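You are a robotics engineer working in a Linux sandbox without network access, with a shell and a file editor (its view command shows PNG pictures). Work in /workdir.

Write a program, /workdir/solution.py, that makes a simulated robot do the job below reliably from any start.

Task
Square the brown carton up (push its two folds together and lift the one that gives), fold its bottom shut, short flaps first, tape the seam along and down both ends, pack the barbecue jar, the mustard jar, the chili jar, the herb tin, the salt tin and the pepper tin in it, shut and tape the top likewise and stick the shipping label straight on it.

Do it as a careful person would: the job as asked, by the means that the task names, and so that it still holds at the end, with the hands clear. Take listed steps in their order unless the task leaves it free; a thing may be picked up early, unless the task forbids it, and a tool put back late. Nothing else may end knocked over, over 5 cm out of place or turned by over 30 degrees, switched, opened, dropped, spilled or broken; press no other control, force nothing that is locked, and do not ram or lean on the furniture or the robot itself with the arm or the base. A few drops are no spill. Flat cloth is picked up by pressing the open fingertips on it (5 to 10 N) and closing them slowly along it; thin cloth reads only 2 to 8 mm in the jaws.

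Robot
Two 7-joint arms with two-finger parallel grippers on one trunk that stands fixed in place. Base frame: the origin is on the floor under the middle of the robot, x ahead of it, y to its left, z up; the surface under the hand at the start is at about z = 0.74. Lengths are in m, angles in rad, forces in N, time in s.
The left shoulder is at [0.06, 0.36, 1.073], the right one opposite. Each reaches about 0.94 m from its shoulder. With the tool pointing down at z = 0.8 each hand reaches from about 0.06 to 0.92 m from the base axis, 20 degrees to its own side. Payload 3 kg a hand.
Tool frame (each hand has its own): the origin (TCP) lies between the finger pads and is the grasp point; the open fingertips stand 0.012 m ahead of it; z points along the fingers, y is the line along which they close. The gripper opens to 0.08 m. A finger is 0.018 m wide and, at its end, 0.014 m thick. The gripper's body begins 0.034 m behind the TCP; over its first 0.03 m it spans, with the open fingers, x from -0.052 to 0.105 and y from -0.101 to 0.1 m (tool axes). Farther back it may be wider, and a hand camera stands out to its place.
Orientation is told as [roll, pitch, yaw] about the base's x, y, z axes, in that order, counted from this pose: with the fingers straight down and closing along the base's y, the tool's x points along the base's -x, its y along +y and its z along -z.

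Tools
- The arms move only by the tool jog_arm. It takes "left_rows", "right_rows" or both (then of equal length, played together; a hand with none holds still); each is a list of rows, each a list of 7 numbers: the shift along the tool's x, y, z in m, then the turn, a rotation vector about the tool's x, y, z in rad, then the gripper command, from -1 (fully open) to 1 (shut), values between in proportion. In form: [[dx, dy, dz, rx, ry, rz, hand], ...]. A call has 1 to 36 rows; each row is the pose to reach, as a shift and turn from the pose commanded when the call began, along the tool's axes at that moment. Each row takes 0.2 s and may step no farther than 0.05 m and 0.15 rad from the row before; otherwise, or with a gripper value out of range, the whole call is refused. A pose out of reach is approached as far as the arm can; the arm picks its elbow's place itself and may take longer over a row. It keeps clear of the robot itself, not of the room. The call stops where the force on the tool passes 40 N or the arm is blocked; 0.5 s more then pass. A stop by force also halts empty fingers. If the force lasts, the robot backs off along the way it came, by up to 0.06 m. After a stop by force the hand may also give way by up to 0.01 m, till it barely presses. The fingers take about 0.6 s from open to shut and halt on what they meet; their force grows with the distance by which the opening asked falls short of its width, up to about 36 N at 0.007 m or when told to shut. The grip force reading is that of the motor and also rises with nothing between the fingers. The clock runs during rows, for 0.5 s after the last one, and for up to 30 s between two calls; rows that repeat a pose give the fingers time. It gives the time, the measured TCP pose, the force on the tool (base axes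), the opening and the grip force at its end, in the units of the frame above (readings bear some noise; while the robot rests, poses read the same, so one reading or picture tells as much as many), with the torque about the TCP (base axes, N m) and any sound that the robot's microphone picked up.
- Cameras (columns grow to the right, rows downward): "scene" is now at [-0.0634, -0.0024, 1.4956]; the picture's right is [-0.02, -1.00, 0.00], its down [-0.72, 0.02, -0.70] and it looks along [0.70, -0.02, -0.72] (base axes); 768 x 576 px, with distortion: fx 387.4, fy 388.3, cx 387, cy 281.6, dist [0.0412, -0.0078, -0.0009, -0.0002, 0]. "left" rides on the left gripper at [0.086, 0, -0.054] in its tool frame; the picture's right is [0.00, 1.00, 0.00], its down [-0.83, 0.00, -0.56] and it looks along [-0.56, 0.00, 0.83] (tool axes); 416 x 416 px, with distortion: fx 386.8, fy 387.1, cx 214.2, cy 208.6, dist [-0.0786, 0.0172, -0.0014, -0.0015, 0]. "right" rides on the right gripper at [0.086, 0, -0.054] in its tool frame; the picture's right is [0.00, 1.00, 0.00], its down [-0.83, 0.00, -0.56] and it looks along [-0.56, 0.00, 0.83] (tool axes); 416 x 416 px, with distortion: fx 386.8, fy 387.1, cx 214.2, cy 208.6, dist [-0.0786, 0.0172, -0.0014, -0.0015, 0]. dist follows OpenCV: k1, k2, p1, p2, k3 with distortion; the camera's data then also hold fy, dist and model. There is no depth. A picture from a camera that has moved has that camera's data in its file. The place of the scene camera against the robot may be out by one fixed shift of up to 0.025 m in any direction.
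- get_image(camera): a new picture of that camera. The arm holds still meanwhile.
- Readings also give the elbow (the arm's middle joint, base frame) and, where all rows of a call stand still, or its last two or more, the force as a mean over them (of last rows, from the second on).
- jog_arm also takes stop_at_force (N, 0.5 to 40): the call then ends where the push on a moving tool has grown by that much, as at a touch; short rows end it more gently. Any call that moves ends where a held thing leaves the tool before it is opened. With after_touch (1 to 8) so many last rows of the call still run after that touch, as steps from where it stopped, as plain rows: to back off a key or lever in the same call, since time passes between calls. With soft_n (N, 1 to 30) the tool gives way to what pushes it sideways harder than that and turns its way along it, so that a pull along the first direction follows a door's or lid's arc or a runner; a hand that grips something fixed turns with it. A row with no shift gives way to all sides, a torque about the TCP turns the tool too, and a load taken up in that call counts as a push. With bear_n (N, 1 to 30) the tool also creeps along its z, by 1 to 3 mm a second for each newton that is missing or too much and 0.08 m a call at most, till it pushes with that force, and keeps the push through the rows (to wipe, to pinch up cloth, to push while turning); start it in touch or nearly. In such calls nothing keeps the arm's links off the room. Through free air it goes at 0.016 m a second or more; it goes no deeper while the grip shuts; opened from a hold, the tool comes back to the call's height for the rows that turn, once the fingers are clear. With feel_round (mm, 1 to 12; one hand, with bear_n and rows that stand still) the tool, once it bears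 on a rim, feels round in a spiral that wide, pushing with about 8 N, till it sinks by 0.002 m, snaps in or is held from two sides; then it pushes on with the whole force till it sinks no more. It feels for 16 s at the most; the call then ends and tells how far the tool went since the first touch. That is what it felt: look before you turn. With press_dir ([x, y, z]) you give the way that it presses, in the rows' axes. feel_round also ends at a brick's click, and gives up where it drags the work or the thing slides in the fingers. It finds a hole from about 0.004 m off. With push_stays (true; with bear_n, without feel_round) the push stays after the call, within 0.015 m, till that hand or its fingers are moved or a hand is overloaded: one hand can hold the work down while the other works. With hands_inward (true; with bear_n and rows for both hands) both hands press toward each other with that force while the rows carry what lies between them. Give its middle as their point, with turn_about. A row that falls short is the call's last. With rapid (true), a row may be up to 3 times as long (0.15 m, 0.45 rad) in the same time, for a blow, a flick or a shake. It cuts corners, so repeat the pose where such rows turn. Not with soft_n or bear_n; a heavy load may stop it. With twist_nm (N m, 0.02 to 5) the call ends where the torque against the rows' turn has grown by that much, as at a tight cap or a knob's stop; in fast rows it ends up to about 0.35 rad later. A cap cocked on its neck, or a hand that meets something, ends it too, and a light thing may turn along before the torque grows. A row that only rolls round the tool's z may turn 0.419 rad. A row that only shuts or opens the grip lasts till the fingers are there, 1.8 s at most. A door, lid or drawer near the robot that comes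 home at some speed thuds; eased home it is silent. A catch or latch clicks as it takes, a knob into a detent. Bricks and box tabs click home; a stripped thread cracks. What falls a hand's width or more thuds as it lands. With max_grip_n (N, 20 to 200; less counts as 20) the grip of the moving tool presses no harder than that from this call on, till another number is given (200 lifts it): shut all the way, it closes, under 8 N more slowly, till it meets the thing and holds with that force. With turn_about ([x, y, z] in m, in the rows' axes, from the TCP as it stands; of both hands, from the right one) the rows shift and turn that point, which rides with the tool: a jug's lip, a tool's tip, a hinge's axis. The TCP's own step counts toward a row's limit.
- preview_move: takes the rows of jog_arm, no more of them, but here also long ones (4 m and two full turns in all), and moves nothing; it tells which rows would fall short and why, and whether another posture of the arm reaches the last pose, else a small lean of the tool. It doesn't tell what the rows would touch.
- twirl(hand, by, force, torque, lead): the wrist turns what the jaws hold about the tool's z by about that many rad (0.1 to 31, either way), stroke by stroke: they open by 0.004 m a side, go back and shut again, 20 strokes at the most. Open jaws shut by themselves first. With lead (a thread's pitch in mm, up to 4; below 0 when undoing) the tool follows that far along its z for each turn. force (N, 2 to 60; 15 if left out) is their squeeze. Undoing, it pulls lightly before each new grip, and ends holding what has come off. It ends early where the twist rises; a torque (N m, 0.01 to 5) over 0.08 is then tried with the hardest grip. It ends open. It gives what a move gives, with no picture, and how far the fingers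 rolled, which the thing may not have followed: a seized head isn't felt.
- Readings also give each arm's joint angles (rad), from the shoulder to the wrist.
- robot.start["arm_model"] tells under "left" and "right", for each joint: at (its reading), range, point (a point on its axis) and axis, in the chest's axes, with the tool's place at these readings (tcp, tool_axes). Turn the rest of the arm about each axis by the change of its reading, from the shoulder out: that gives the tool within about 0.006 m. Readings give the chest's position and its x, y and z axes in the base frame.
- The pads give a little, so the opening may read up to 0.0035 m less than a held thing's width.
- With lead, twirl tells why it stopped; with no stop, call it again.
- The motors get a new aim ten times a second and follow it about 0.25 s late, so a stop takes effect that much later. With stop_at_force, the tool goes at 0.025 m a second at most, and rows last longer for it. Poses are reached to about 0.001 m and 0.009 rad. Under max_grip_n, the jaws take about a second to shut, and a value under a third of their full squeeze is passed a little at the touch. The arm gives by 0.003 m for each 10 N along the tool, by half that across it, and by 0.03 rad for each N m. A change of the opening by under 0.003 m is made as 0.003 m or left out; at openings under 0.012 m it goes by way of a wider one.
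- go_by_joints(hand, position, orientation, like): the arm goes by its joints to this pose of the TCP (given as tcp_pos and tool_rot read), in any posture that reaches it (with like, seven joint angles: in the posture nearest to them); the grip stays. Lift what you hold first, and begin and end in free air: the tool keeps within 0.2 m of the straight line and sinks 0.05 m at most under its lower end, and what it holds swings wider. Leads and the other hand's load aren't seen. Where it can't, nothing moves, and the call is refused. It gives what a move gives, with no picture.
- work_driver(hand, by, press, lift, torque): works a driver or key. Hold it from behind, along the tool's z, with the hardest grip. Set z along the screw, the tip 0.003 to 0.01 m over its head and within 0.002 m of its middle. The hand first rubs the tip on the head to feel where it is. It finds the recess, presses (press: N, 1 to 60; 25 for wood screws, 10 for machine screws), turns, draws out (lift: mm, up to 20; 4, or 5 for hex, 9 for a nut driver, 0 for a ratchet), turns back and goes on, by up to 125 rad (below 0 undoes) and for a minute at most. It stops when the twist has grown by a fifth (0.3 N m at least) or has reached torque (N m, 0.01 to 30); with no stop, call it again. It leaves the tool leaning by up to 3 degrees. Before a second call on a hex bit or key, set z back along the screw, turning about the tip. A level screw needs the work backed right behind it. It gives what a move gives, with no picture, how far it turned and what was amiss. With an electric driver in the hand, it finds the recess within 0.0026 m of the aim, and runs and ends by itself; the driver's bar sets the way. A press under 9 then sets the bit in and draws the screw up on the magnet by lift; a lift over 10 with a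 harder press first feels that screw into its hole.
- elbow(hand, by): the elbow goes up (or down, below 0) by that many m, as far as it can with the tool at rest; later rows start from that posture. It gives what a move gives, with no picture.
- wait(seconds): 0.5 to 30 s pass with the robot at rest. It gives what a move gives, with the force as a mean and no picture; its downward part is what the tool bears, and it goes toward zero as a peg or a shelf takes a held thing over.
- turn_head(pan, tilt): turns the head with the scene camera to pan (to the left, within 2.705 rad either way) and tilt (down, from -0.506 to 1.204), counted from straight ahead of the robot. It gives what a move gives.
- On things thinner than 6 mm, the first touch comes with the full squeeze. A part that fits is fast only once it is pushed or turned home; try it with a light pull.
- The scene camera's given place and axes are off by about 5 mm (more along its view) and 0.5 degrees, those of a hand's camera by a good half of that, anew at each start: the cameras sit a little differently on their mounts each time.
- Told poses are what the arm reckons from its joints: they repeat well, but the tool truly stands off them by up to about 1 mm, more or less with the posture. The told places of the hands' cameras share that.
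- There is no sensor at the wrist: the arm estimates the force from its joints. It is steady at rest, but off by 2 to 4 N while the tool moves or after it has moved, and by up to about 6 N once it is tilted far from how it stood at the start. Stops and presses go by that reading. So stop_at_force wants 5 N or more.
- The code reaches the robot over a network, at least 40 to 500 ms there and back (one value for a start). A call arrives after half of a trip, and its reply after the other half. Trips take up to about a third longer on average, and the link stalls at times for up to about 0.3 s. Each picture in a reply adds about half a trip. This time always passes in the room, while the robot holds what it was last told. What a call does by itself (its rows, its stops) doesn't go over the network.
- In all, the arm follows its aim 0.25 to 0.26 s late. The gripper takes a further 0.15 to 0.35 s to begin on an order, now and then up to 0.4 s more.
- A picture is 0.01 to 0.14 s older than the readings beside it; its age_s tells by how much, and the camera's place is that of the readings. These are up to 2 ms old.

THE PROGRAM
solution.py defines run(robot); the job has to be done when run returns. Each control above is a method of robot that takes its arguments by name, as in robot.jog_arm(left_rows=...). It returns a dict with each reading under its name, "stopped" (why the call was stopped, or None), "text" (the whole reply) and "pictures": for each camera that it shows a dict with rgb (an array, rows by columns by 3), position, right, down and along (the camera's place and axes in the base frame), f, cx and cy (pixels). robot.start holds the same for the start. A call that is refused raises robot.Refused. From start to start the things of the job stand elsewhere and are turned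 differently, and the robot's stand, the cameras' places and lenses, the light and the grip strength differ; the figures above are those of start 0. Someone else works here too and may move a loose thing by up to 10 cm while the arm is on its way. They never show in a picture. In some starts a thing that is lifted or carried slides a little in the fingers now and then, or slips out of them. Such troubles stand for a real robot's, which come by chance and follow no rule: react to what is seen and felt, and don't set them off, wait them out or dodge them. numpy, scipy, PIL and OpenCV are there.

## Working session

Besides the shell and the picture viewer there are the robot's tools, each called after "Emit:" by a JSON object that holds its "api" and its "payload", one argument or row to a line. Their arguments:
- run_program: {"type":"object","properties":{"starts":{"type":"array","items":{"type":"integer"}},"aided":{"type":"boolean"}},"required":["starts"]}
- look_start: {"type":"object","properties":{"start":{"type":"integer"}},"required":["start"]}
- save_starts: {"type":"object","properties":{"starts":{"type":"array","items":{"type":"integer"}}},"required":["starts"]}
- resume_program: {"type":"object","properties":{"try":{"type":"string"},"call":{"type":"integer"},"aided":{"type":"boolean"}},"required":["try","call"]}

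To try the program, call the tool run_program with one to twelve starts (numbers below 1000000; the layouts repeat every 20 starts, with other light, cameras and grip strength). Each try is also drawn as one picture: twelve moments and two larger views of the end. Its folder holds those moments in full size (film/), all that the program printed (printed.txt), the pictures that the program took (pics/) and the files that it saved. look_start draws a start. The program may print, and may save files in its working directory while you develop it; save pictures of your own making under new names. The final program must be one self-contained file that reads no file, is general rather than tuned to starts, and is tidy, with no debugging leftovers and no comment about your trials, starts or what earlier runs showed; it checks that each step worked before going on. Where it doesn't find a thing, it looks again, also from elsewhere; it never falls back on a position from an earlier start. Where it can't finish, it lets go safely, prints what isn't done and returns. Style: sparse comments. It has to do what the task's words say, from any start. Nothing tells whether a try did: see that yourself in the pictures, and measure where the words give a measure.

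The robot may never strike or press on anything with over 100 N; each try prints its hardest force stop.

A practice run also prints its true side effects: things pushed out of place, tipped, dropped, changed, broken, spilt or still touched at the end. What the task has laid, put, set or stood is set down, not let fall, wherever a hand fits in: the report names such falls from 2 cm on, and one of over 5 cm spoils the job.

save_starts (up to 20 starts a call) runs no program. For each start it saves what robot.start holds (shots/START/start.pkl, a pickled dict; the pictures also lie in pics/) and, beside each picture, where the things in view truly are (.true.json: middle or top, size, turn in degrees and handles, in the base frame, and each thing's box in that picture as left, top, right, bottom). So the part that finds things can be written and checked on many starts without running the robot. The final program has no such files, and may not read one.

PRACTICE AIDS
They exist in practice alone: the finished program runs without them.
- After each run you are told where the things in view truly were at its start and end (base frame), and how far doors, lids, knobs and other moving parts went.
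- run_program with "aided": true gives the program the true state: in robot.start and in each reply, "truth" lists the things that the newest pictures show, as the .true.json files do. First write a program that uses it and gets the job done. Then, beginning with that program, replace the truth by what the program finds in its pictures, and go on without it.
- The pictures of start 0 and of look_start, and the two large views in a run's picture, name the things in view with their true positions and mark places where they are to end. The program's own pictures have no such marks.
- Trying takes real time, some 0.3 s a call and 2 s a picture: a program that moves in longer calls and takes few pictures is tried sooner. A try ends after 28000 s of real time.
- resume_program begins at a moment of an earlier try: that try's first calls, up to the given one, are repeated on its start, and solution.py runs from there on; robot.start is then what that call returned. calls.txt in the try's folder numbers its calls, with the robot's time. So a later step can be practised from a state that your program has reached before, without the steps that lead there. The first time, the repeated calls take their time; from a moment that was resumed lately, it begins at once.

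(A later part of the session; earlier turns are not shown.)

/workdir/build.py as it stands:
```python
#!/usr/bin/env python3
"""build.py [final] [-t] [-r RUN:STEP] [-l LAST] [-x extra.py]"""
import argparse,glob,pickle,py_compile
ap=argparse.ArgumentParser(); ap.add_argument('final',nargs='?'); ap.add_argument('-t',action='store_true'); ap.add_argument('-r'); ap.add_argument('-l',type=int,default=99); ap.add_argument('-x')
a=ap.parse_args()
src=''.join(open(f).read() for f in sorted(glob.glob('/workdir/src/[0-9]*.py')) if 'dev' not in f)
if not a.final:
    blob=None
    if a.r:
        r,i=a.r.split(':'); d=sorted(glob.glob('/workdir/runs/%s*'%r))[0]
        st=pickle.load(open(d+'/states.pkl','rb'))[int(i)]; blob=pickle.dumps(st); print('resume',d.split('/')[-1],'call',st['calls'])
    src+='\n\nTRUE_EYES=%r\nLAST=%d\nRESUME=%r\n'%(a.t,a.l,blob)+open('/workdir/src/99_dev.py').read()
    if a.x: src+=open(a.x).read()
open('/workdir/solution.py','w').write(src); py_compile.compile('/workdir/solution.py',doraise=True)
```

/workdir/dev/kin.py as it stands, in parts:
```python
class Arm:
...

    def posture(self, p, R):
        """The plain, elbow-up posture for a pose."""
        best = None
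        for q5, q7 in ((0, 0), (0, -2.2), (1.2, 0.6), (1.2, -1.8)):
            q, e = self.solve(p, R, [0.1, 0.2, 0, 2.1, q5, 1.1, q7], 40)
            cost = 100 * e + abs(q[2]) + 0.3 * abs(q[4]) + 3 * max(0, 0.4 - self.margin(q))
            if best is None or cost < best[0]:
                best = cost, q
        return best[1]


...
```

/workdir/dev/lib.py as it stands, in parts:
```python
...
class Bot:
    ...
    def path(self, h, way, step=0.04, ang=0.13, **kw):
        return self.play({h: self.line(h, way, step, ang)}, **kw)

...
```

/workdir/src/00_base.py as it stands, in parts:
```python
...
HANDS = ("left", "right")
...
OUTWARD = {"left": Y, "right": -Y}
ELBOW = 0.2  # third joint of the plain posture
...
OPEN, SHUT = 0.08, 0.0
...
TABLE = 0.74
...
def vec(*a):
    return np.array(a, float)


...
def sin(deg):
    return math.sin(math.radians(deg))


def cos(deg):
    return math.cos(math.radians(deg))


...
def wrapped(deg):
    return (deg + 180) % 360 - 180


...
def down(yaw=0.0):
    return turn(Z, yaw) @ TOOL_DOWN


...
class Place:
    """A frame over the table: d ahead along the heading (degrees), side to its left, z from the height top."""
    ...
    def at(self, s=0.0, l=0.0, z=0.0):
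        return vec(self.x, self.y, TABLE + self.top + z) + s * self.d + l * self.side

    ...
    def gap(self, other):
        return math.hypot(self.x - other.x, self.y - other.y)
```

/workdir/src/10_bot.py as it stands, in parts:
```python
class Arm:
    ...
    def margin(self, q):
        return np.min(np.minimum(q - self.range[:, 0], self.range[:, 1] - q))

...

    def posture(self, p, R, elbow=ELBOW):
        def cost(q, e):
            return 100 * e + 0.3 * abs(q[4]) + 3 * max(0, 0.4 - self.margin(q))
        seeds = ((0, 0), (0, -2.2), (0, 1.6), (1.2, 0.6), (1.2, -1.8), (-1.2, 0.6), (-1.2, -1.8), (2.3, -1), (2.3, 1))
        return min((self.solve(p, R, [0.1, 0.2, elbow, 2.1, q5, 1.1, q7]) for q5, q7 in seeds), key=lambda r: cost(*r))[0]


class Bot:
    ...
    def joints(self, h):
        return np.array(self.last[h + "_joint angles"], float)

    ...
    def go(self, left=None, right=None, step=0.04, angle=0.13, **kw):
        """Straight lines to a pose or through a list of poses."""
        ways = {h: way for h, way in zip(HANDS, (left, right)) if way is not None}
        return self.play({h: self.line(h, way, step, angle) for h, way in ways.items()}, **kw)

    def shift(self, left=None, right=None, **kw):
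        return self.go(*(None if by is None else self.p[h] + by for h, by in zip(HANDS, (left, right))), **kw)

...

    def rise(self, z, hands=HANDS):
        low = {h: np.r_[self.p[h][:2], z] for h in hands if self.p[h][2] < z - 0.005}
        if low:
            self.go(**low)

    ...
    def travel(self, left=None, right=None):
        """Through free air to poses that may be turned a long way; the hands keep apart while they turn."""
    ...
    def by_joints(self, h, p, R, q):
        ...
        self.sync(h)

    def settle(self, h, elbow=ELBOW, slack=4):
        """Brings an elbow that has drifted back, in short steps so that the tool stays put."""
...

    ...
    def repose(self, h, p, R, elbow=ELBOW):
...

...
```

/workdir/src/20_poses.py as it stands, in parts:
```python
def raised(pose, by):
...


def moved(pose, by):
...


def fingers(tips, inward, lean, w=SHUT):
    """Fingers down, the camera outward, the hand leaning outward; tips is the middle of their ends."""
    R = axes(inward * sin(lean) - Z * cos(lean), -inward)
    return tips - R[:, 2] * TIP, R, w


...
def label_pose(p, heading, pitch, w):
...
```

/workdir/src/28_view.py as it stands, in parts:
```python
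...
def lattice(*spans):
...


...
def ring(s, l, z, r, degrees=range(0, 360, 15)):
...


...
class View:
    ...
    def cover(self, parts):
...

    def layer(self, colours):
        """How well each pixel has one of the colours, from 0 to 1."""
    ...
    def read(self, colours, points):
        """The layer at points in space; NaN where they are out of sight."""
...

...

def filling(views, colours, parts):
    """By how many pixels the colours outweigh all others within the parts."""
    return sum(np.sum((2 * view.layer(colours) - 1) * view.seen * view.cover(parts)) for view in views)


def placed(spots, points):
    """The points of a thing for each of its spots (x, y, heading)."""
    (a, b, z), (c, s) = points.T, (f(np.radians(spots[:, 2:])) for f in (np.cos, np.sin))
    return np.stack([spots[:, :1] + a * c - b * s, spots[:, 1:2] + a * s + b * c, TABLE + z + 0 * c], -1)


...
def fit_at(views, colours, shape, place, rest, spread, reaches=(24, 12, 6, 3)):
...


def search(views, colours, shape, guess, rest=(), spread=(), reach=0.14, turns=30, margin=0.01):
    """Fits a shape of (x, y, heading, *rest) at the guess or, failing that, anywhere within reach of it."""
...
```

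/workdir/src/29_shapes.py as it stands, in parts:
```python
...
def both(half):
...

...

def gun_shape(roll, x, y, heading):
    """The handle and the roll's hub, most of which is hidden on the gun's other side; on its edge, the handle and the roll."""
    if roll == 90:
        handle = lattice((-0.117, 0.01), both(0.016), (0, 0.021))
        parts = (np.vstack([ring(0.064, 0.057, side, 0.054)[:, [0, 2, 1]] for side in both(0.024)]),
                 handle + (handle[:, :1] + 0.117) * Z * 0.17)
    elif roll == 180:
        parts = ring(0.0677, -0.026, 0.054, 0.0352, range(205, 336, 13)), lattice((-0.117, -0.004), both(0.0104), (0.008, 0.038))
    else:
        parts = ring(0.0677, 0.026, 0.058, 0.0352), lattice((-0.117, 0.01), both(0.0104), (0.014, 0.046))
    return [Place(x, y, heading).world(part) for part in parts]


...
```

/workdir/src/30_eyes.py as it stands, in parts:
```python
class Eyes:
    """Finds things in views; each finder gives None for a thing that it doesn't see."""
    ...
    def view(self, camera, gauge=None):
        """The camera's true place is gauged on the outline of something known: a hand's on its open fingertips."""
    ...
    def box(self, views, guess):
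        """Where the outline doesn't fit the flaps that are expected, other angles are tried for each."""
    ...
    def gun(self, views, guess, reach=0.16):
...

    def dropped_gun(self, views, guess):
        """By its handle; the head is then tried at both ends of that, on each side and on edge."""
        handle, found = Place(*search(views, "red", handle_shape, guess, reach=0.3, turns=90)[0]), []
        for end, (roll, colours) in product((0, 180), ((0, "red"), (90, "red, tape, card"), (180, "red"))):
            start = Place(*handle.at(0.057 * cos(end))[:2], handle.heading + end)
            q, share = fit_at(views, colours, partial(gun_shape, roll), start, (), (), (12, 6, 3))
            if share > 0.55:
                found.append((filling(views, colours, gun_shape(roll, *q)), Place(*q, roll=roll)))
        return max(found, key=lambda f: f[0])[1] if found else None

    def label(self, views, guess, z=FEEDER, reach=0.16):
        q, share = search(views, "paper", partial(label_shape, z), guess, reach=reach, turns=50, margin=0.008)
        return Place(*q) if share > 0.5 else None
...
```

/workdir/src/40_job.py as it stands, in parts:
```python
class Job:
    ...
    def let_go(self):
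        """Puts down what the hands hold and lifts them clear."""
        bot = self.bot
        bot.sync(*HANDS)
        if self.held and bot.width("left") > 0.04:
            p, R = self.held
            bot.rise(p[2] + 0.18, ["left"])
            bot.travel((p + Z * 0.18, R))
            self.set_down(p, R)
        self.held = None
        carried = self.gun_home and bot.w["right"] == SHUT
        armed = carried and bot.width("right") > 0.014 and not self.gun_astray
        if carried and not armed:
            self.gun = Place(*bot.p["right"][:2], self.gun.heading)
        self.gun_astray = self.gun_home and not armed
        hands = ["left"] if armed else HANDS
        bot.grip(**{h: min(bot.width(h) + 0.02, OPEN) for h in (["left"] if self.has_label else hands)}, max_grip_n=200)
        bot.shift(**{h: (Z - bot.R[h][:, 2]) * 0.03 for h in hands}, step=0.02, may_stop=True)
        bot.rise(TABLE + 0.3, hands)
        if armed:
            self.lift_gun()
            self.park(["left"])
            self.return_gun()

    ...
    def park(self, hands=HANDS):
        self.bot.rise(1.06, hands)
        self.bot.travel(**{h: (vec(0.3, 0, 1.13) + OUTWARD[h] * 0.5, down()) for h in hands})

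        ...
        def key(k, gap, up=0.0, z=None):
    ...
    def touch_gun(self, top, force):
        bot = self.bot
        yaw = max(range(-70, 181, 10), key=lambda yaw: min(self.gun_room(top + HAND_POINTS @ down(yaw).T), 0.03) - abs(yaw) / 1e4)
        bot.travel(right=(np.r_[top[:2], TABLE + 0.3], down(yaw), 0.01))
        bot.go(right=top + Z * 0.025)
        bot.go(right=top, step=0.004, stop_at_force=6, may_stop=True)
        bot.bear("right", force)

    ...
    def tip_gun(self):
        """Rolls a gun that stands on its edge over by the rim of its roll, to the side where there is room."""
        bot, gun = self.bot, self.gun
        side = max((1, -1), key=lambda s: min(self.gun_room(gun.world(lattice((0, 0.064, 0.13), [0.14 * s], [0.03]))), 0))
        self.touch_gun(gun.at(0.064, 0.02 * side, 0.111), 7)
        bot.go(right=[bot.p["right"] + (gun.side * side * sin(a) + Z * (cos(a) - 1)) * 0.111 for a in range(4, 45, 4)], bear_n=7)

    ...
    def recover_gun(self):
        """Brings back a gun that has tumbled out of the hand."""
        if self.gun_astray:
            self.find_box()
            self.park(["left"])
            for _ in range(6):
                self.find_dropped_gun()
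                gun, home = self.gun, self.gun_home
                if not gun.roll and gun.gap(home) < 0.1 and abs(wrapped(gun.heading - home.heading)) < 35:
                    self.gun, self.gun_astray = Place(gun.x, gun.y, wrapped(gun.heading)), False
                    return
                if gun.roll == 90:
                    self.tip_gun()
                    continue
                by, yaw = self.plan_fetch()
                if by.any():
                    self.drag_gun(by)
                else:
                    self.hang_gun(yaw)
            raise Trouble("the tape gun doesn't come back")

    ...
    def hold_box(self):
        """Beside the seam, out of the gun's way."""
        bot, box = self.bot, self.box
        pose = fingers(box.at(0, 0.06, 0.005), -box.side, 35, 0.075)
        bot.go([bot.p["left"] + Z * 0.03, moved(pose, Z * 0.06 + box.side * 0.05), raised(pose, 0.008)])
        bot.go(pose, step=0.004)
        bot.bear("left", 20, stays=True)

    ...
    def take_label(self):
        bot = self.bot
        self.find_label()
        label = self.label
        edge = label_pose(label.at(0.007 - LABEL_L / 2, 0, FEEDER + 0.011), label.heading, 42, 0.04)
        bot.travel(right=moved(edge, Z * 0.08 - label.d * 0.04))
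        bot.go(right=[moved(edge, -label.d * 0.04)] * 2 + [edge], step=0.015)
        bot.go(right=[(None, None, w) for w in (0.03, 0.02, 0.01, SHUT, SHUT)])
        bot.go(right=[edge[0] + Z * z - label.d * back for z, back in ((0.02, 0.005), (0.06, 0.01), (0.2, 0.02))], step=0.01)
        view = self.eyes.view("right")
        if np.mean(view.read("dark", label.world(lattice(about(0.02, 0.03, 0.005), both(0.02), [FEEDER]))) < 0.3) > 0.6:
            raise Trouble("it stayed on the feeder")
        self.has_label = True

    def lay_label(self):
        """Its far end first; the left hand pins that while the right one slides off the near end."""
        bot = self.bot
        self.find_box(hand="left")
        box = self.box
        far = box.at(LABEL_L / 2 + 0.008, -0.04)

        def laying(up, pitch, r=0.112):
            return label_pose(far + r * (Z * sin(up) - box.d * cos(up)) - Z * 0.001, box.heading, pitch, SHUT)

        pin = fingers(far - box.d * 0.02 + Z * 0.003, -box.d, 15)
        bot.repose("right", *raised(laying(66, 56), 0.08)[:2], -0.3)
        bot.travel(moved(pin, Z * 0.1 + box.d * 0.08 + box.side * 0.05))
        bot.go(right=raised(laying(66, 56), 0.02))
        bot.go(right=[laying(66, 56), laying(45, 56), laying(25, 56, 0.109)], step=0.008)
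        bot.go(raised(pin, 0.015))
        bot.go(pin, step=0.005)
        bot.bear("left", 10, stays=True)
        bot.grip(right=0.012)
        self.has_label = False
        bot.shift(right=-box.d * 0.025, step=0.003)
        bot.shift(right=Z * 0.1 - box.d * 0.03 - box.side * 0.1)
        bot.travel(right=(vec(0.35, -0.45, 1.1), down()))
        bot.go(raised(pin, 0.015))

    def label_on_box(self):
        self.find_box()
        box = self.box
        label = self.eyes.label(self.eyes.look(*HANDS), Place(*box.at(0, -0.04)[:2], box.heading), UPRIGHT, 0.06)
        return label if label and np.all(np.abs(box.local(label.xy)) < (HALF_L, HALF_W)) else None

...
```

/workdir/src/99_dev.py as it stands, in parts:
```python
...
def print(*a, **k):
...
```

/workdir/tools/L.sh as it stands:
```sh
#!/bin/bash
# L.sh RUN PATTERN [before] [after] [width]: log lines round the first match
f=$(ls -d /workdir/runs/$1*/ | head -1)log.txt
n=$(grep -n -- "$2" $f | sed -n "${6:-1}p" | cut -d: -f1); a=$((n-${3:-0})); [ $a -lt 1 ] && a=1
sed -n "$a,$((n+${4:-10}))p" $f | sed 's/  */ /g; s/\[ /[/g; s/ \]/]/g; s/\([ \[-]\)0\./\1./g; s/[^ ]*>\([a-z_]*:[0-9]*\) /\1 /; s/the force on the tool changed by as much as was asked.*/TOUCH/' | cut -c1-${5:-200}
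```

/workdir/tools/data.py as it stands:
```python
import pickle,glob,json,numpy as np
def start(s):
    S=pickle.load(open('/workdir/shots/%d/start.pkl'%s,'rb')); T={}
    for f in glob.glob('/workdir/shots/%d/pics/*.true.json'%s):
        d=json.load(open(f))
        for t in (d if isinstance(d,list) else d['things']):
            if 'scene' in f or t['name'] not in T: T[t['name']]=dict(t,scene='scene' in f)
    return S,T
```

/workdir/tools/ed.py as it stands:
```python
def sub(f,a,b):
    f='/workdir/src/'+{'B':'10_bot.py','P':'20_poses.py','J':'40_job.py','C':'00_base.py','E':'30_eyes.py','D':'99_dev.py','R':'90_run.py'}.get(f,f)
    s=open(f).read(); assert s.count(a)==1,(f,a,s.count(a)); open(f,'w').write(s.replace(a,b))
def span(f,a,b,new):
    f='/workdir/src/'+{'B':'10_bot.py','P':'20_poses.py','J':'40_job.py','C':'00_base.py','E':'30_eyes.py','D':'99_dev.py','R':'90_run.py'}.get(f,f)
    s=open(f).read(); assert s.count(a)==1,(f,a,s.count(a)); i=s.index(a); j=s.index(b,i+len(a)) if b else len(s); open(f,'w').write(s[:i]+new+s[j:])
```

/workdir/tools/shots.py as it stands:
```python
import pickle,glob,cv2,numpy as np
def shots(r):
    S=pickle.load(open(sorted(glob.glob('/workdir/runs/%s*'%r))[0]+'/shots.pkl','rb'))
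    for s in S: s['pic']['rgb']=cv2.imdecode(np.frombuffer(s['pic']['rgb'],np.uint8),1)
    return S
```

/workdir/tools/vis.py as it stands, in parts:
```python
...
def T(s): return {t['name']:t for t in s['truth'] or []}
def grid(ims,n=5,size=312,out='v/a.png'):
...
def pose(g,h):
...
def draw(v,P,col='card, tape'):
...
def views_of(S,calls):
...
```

```bash
cd /workdir && python3 - <<'EOF'
import sys; sys.path.insert(0,'tools')
from ed import *
sub('J','''        bot.go([bot.p["left"] + Z * 0.03, moved(pose, Z * 0.06 + box.side * 0.05), raised(pose, 0.008)])
        bot.go(pose, step=0.004)
''','''        bot.go([bot.p["left"] + Z * 0.03, moved(pose, Z * 0.06 + box.side * 0.05)])
        bot.go(raised(pose, 0.016), step=0.012)
        bot.go(pose, step=0.004)
''')
sub('J','''((0.02, 0.005), (0.06, 0.01), (0.2, 0.02))''','''((0.02, 0.005), (0.06, 0.01), (0.12, 0.02))''')
sub('J','''        self.has_label = True

''','''        self.has_label = True
        bot.travel(right=label_pose(edge[0] + Z * 0.24, label.heading + 20, 90, SHUT))

''')
sub('J','''        bot.repose("right", *raised(laying(66, 56), 0.08)[:2], -0.3)
''','''        bot.travel(right=raised(laying(66, 90), 0.12))
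        bot.settle("right", -0.3, 1)
''')
sub('J','''        bot.shift(right=Z * 0.1 - box.d * 0.03 - box.side * 0.1)
''','''        bot.go(right=label_pose(bot.p["right"] + Z * 0.12 - box.d * 0.08, box.heading, 90, 0.012))
''')
EOF
grep -n 'repose' src/*.py; tools/L.sh 085_start62 '!!' 5 16 240; sed -n '/^def views_of/,$p' tools/vis.py
```

```text
src/10_bot.py:199:    def repose(self, h, p, R, elbow=ELBOW):
 551 923.9 grip_gun:1437 | r [.505 -.284 .769] F[-1 0 5] w0.0219 q[.2 .4 -.1 2.6 -.3 -.2 .2]
 552 925.9 take_gun:1462 | r [.505 -.285 .975] F[-2 3 -3] w0.0219 q[-.2 -.2 .3 2.7 .2 .4 -.1]
 553 926.8 tape:1631 | r [.504 -.317 .975] F[-2 1 -3] w0.0219 q[-.2 -.3 .3 2.7 .2 .4 -.2]
 554 930.4 tape:1631 | r [.661 -.318 1.052] F[1 2 -2] w0.0219 q[-.4 .7 .2 1.3 .8 2. .8]
 555 931.8 tape:1631 | r [.66 -.157 1.052] F[1 0 2] w0.0000 q[-.2 .7 .3 1.4 .9 1.8 .9] >> stopped in row 5 (right hand): the held thing left the tool; the commanded pose is now the measured one
!! tape the top: a move fell short (stopped in row 5 (right hand): the held thing left the tool; the commanded pose is now the measured one)
 556 933.2 let_go:972 | l [.458 -.018 .857] F[3 -3 14] w0.0462 q[.5 .4 .3 2.2 -.2 .6 1.4] | r [.66 -.157 1.052] F[1 0 2] w0.0200 q[-.2 .7 .3 1.4 .9 1.8 .9]
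 557 934.6 let_go:973 | l [.456 -.017 .911] F[0 -1 1] w0.0476 q[.5 .2 .3 2.2 -.1 .7 1.4] | r [.675 -.182 1.089] F[2 0 2] w0.0200 q[-.2 .7 .3 1.3 .9 1.9 .9]
 558 936.0 let_go:974 | l [.457 -.017 1.034] F[2 -1 0] w0.0474 q[.5 . .3 2.1 -. 1. 1.3]
 559 937.2 stand_over:1043 | l [.457 .051 1.034] F[2 -1 0] w0.0474 q[.4 -.1 .2 2.3 . 1. 1.2] | r [.675 -.249 1.089] F[-2 -1 2] w0.0200 q[-.3 .7 .2 1.3 .9 2. .9]
 560 942.8 stand_over:1043 | l [.429 .17 1.056] F[2 0 0] w0.0800 q[.5 -.4 -. 2.5 -. 1. -.5] | r [.602 -.131 1.061] F[-1 1 1] w0.0800 q[-.1 .2 .5 1.9 -.1 1.1 -1.7]
 561 944.2 stand_over:1043 | r [.602 -.13 1.061] F[-2 2 2] w0.0800 q[.2 .1 .2 1.9 -. 1.1 -1.7]
 562 945.0 stand_over:1043 | l [.429 .16 1.061] F[1 0 1] w0.0800 q[.5 -.4 . 2.5 . 1. -.5] | r [.601 -.122 1.061] F[-2 2 0] w0.0800 q[.2 .1 .2 1.9 -. 1.1 -1.7]
 see box [.515 .021 31.043] L0.58 S0.46 .92 err 0 mm .0 deg [44. 45. 90. 90.] | btf=44.1 ftf=43.3 ltf=86.8 rtf=86.9
 565 947.2 park:984 | l [.429 .178 1.061] F[1 -1 0] w0.0800 q[.5 -.4 -. 2.5 -. 1. -.6]
 566 949.5 park:984 | l [.298 .499 1.131] F[2 0 -1] w0.0800 q[-.1 -1. -.3 2.7 -.3 1.4 -.3]
 567 951.5 park:984 | l [.3 .5 1.13] F[3 0 0] w0.0800 q[-.8 -.9 .2 2.7 .2 1.4 -.7]
 568 952.4 park:984 | l [.3 .5 1.13] F[2 -1 1] w0.0800 q[-.8 -.9 .2 2.7 .2 1.4 -.7]
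 569 953.2 seek:989 | r [.601 -.122 1.1] F[0 1 2] w0.0800 q[.2 .1 .2 1.9 -. 1.2 -1.7]
 570 957.1 seek:989 | r [.49 -.156 1.099] F[-1 2 1] w0.0600 q[.1 -.2 .3 2.3 .1 1.1 .4]
 571 957.9 seek:989 | r [.49 -.157 1.1] F[-2 1 1] w0.0600 q[.1 -.2 .3 2.3 .1 1.1 .4]
 see dropped_gun NONE L0.69 S0.56 .33 None | {'centre': [.659, -.167, .789], 'yaw': -128.0, 'tilt': 90, 'call': 572}
def views_of(S,calls):
    out=[]
    for g in S:
        if g['call'] in calls:
            h=g['cam']; src=next((k for k in S if k['call']>=g['call'] and 'shifts' in k),None)
            sh=sorted(src['shifts'][h]); sh=np.median(sh[len(sh)//2:] or [(0,0,0,0)],0)[1:]
            out.append(View(g['pic'],src['white'].get(h,whiteness(g['pic']['rgb'])),sh,finger_shape(*pose(g,h),FING) if h!='scene' else ()))
    return out
```

```bash
cd /workdir && python3 - <<'EOF'
import sys; sys.path.insert(0,'tools')
from vis import *
S=shots('085_start62')
G=[g for g in S if g.get('what')=='dropped_gun']
print([(g['call'],g['cam']) for g in G][:8]); print(T(G[0])['red tape gun'])
ims=[np.asarray(g['pic']['rgb']) for g in G[:2]]
sc=np.asarray(G[2]['pic']['rgb'])[60:360,280:580]
grid(ims+[sc],3,416)
EOF
```

```text
[(572, 'right'), (574, 'right'), (578, 'scene'), (583, 'right'), (585, 'right'), (589, 'scene'), (594, 'right'), (596, 'right')]
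{'name': 'red tape gun', 'centre': [0.659, -0.167, 0.789], 'size': [0.307, 0.125, 0.058], 'yaw': -128.0, 'tilt': 90, 'foot_top_z': [0.676, 0.903], 'handles': [[0.717, -0.093, 0.772]]}
```

View /workdir/v/a.png

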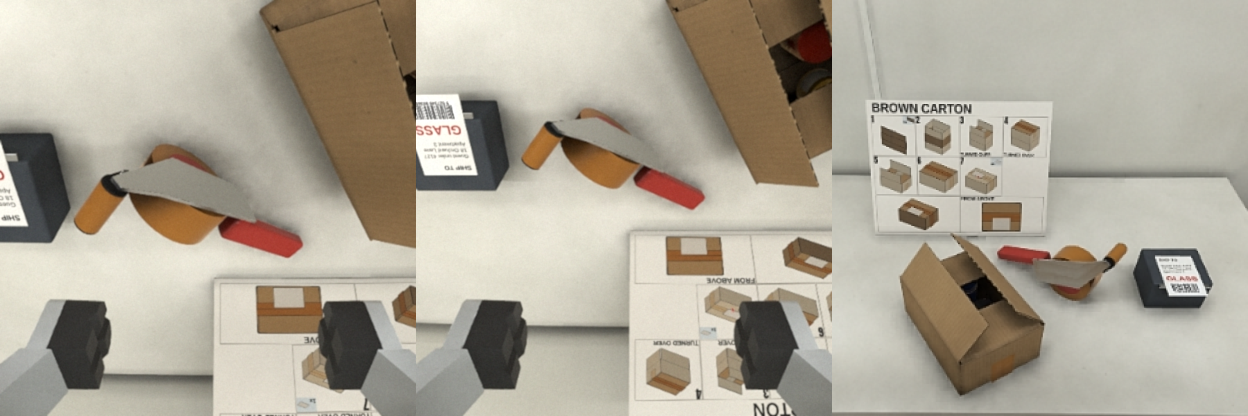

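```bash
cd /workdir && python3 - <<'EOF'
import sys; sys.path.insert(0,'tools')
from ed import *
span('29_shapes.py','def gun_shape','    elif roll == 180','''def gun_shape(roll, x, y, heading):
    """The handle and the roll's hub, most of which is hidden on the gun's other side; on an edge, the handle and the roll."""
    if roll % 180:
        handle, slope = lattice((-0.117, 0.01), both(0.016), (0, 0.021)), 0.17 if roll == 90 else 0.39
        drums = [(0.062, 0.056, 0.054)] + [(0.138, 0.149, 0.012)] * (roll == 270)
        parts = [np.vstack([ring(s, z, side, r)[:, [0, 2, 1]] for side in both(0.024)]) for s, z, r in drums]
        parts.append(handle + (handle[:, :1] + 0.117) * Z * slope)
''')
sub('E','''        for end, (roll, colours) in product((0, 180), ((0, "red"), (90, "red, tape, card"), (180, "red"))):
            start = Place(*handle.at(0.057 * cos(end))[:2], handle.heading + end)
''','''        for end, roll in product((0, 180), (0, 90, 180, 270)):
            start, colours = Place(*handle.at(0.057 * cos(end))[:2], handle.heading + end), "red, tape, card" if roll % 180 else "red"
''')
sub('E','on each side and on edge','on each side and each edge')
EOF
python3 - <<'EOF'
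import sys; sys.path.insert(0,'/workdir/tools')
from vis import *
S=shots('085_start62')
ims=[]
for call in (572,574,578):
    V=views_of(S,[call])
    handle=Place(*search(V,"red",handle_shape,Place(0.66,-0.157,0),reach=0.3,turns=90)[0]); print(call,np.array(handle.key()))
    for end,roll in product((0,180),(0,90,180,270)):
        st=Place(*handle.at(0.057*cos(end))[:2],handle.heading+end); col="red, tape, card" if roll%180 else "red"
        q,sh=fit_at(V,col,partial(gun_shape,roll),st,(),(),(12,6,3))
        if sh>0.3: print('  ',end,roll,q,'%.2f'%sh,int(filling(V,col,gun_shape(roll,*q))))
    t=Place(*Place(0.717,-0.093,-128).at(0.055)[:2],-128)
    q,sh=fit_at(V,"red, tape, card",partial(gun_shape,270),t,(),(),(12,6,3)); print('true',np.array(t.key()),q,sh)
    im=draw(V[0],gun_shape(270,*q),"red, tape, card"); ims.append(im if im.shape[0]==416 else im[160:360,380:580])
grid(ims,3,416)
EOF
```

```text
572 [ 0.723 -0.079 68.331]
   0 180 [ 0.746 -0.025 68.556] 0.53 763
   180 180 [  0.702  -0.138 248.624] 0.32 78
true [   0.683   -0.136 -128.   ] [   0.67    -0.148 -128.363] 0.6344827586206897
574 [ 0.716 -0.094 63.898]
   0 0 [ 0.738 -0.044 64.011] 0.31 -710
   0 180 [ 0.74  -0.044 64.729] 0.49 626
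   180 0 [  0.691  -0.14  244.05 ] 0.30 -974
   180 180 [  0.689  -0.154 244.82 ] 0.43 432
true [   0.683   -0.136 -128.   ] [   0.67    -0.148 -128.204] 0.5867768595041323
578 [ 0.716 -0.103 73.12 ]
   0 180 [ 0.736 -0.044 74.818] 0.47 -26
   180 90 [  0.695  -0.166 245.156] 0.31 -525
   180 180 [  0.704  -0.16  255.031] 0.47 -24
   180 270 [  0.67   -0.151 231.195] 0.78 -199
true [   0.683   -0.136 -128.   ] [   0.67    -0.151 -129.056] 0.7671232876712328
```

View /workdir/v/a.png

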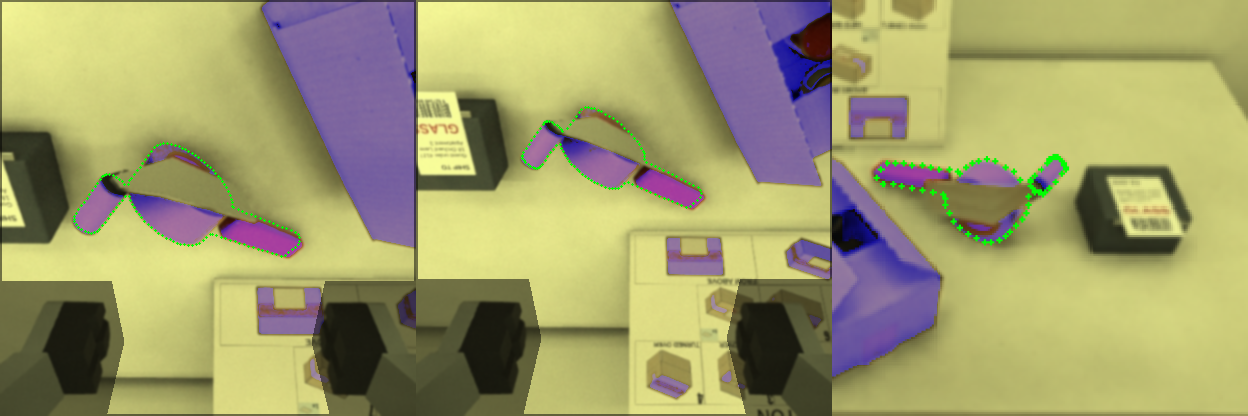

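```bash
cd /workdir && cat > tools/dropped.py <<'EOF'
import sys; sys.path.insert(0,'/workdir/tools')
from vis import *
import os
seen=set()
for d in sorted(glob.glob('/workdir/runs/0[789]*_start*')):
    r=os.path.basename(d)
    if not os.path.exists(d+'/log.txt') or 'see dropped_gun' not in open(d+'/log.txt').read() or not os.path.exists(d+'/shots.pkl'): continue
    S=shots(r)
    for g in S:
        if g.get('what')!='dropped_gun' or g['cam']!='right': continue
        t=T(g).get('red tape gun')
        if not t: continue
        key=(tuple(np.round(t['centre'],2)),round(pose(g,'right')[0][2],1))
        if key in seen: continue
        seen.add(key)
        V=views_of(S,[g['call']])
        f=Eyes.dropped_gun(None,V,Place(*g['guess'][0]))
        hp=Place(*t['handles'][0][:2])
        print(r,g['call'],'tilt',t['tilt'],'hz %.3f'%t['handles'][0][2],'yaw',t['yaw'],'->',None if not f else (f.roll,round(wrapped(f.heading)),'%d mm'%(1000*Place(*f.at(-0.062)[:2]).gap(hp))), globals().get('DBG',''))
EOF
python3 - <<'EOF'
import sys; sys.path.insert(0,'/workdir/tools')
from ed import *
span('E','    def dropped_gun','    def label','''    def dropped_gun(self, views, guess):
        """By its handle; the head is then tried at both ends of that, on each side and each edge."""
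        handle, found = Place(*search(views, "red", handle_shape, guess, reach=0.3, turns=90)[0]), []
        for end, roll, askew in product((0, 180), (0, 90, 180, 270), (-15, 0, 15)):
            colours, heading = "red, tape, card" if roll % 180 else "red", handle.heading + end + askew
            start = Place(*(handle.xy + 0.06 * vec(cos(heading), sin(heading))), heading)
            q, share = fit_at(views, colours, partial(gun_shape, roll), start, (), (), (12, 6, 3))
            if share > 0.55:
                found.append((filling(views, colours, gun_shape(roll, *q), 0.25), Place(*q, roll=roll)))
        return max(found, key=lambda f: f[0])[1] if found else None

''')
span('28_view.py','def filling','def placed','''def filling(views, colours, parts, par=0.5):
    """By how many pixels the colours exceed the share par within the parts."""
    return sum(np.sum((view.layer(colours) - par) * view.seen * view.cover(parts)) for view in views)


''')
EOF
time python3 tools/dropped.py
```

```text
078_start41 221 tilt 0 hz 0.769 yaw -7.0 -> (0, -7, '3 mm') 
078_start41 263 tilt 90 hz 0.758 yaw -32.0 -> (90, -32, '5 mm') 
078_start41 265 tilt 90 hz 0.758 yaw -32.0 -> (90, -32, '5 mm') 
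079_start41 234 tilt 0 hz 0.769 yaw -32.0 -> None 
079_start41 236 tilt 0 hz 0.769 yaw -32.0 -> None 
079_start41 260 tilt 0 hz 0.769 yaw -7.0 -> (0, -6, '3 mm') 
079_start41 344 tilt 176 hz 0.761 yaw -105.0 -> (180, -103, '2 mm') 
079_start41 354 tilt 176 hz 0.761 yaw -105.0 -> (180, -103, '2 mm') 
079_start41 364 tilt 176 hz 0.761 yaw -105.0 -> (180, -103, '2 mm') 
079_start41 380 tilt 0 hz 0.769 yaw -6.0 -> (0, -5, '3 mm') 
079_start41 465 tilt 174 hz 0.758 yaw 64.0 -> (180, 64, '4 mm') 
079_start41 484 tilt 176 hz 0.761 yaw 64.0 -> (180, 62, '3 mm') 
079_start41 503 tilt 176 hz 0.761 yaw 64.0 -> (180, 63, '4 mm') 
080_start41 204 tilt 0 hz 0.769 yaw -6.0 -> None 
082_start41 227 tilt 0 hz 0.769 yaw -11.0 -> (0, -10, '4 mm') 
084_start41 199 tilt 90 hz 0.758 yaw -11.0 -> (90, -11, '4 mm') 
084_start41 212 tilt 0 hz 0.769 yaw -6.0 -> (0, -6, '4 mm') 
085_start62 572 tilt 90 hz 0.772 yaw -128.0 -> (270, -128, '10 mm') 
085_start63 222 tilt 0 hz 0.769 yaw 15.0 -> (0, 16, '1 mm') 
085_start66 612 tilt 0 hz 0.769 yaw 29.0 -> (0, 30, '6 mm') 
real	0m13.022s
user	0m12.221s
sys	0m1.012s
```

```bash
cd /workdir && python3 - <<'EOF'
import sys; sys.path.insert(0,'tools')
from vis import *
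ims=[]
for r,c in (('079_start41',234),('079_start41',236),('080_start41',204)):
    ims+=[np.asarray(g['pic']['rgb']) for g in shots(r) if g['call']==c]
grid(ims,3,300)
EOF
```

```text
(no output)
```

View /workdir/v/a.png

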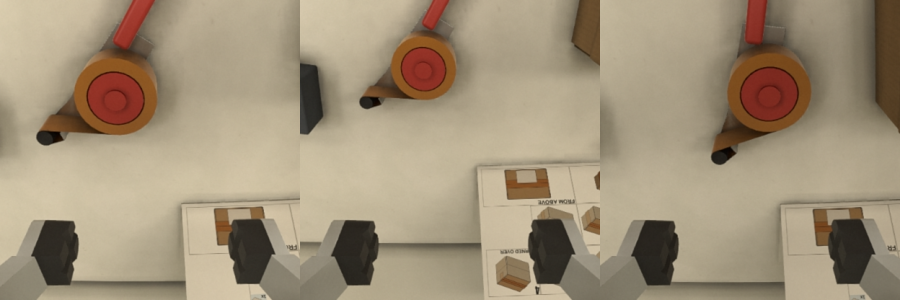

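```bash
cd /workdir && python3 - <<'EOF'
import sys; sys.path.insert(0,'/workdir/tools')
from ed import *
sub('J','''        bot.rise(TABLE + 0.3, hands)
        if armed:''','''        bot.rise(TABLE + 0.33, hands, may_stop=True)
        for h in hands:
            if bot.arm[h].margin(bot.joints(h)) < 0.05:
                bot.repose(h, *parked(h))
        if armed:''')
sub('B','''    def rise(self, z, hands=HANDS):''','''    def rise(self, z, hands=HANDS, **kw):''')
sub('B','''            self.go(**low)''','''            self.go(**low, **kw)''')
sub('B','''    def repose(self, h, p, R, elbow=ELBOW):
        self.by_joints(h, p, R, self.arm[h].posture(p, R, elbow))''','''    def repose(self, h, p, R):
        self.by_joints(h, p, R, self.arm[h].posture(p, R))''')
sub('C','''    def posture(self, p, R, elbow=ELBOW):''','''    def posture(self, p, R):''')
sub('C','''[0.1, 0.2, elbow, 2.1, q5, 1.1, q7]''','''[0.1, 0.2, ELBOW, 2.1, q5, 1.1, q7]''')
sub('J','''{h: (vec(0.3, 0, 1.13) + OUTWARD[h] * 0.5, down()) for h in hands}''','''{h: parked(h) for h in hands}''')
sub('P','''def fingers(''','''def parked(hand):
    return vec(0.3, 0, 1.13) + OUTWARD[hand] * 0.5, down()


def fingers(''')
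sub('J','''        bot.travel(right=(vec(0.35, -0.45, 1.1), down()))
''','''        bot.travel(right=parked("right"))
''')
sub('J','''(vec(0.35, -0.45, 1.1), down()))''','''parked("right"))''')
sub('J','''        yaw = max(range(-70, 181, 10), key=''','''        yaws = [yaw for yaw in range(-70, 181, 10) if self.gun.roll != 270 or abs(sin(yaw - self.gun.heading)) < 0.5]  # clear of the roller
        yaw = max(yaws, key=''')
sub('J','''                if gun.roll == 90:''','''                if gun.roll % 180:''')
sub('J','''that stands on its edge''','''that stands on an edge''')
EOF
./build.py
```

```text
Traceback (most recent call last):
  File "<stdin>", line 14, in <module>
  File "/workdir/tools/ed.py", line 3, in sub
    s=open(f).read(); assert s.count(a)==1,(f,a,s.count(a)); open(f,'w').write(s.replace(a,b))
                             ^^^^^^^^^^^^^
AssertionError: ('/workdir/src/00_base.py', '    def posture(self, p, R, elbow=ELBOW):', 0)
```

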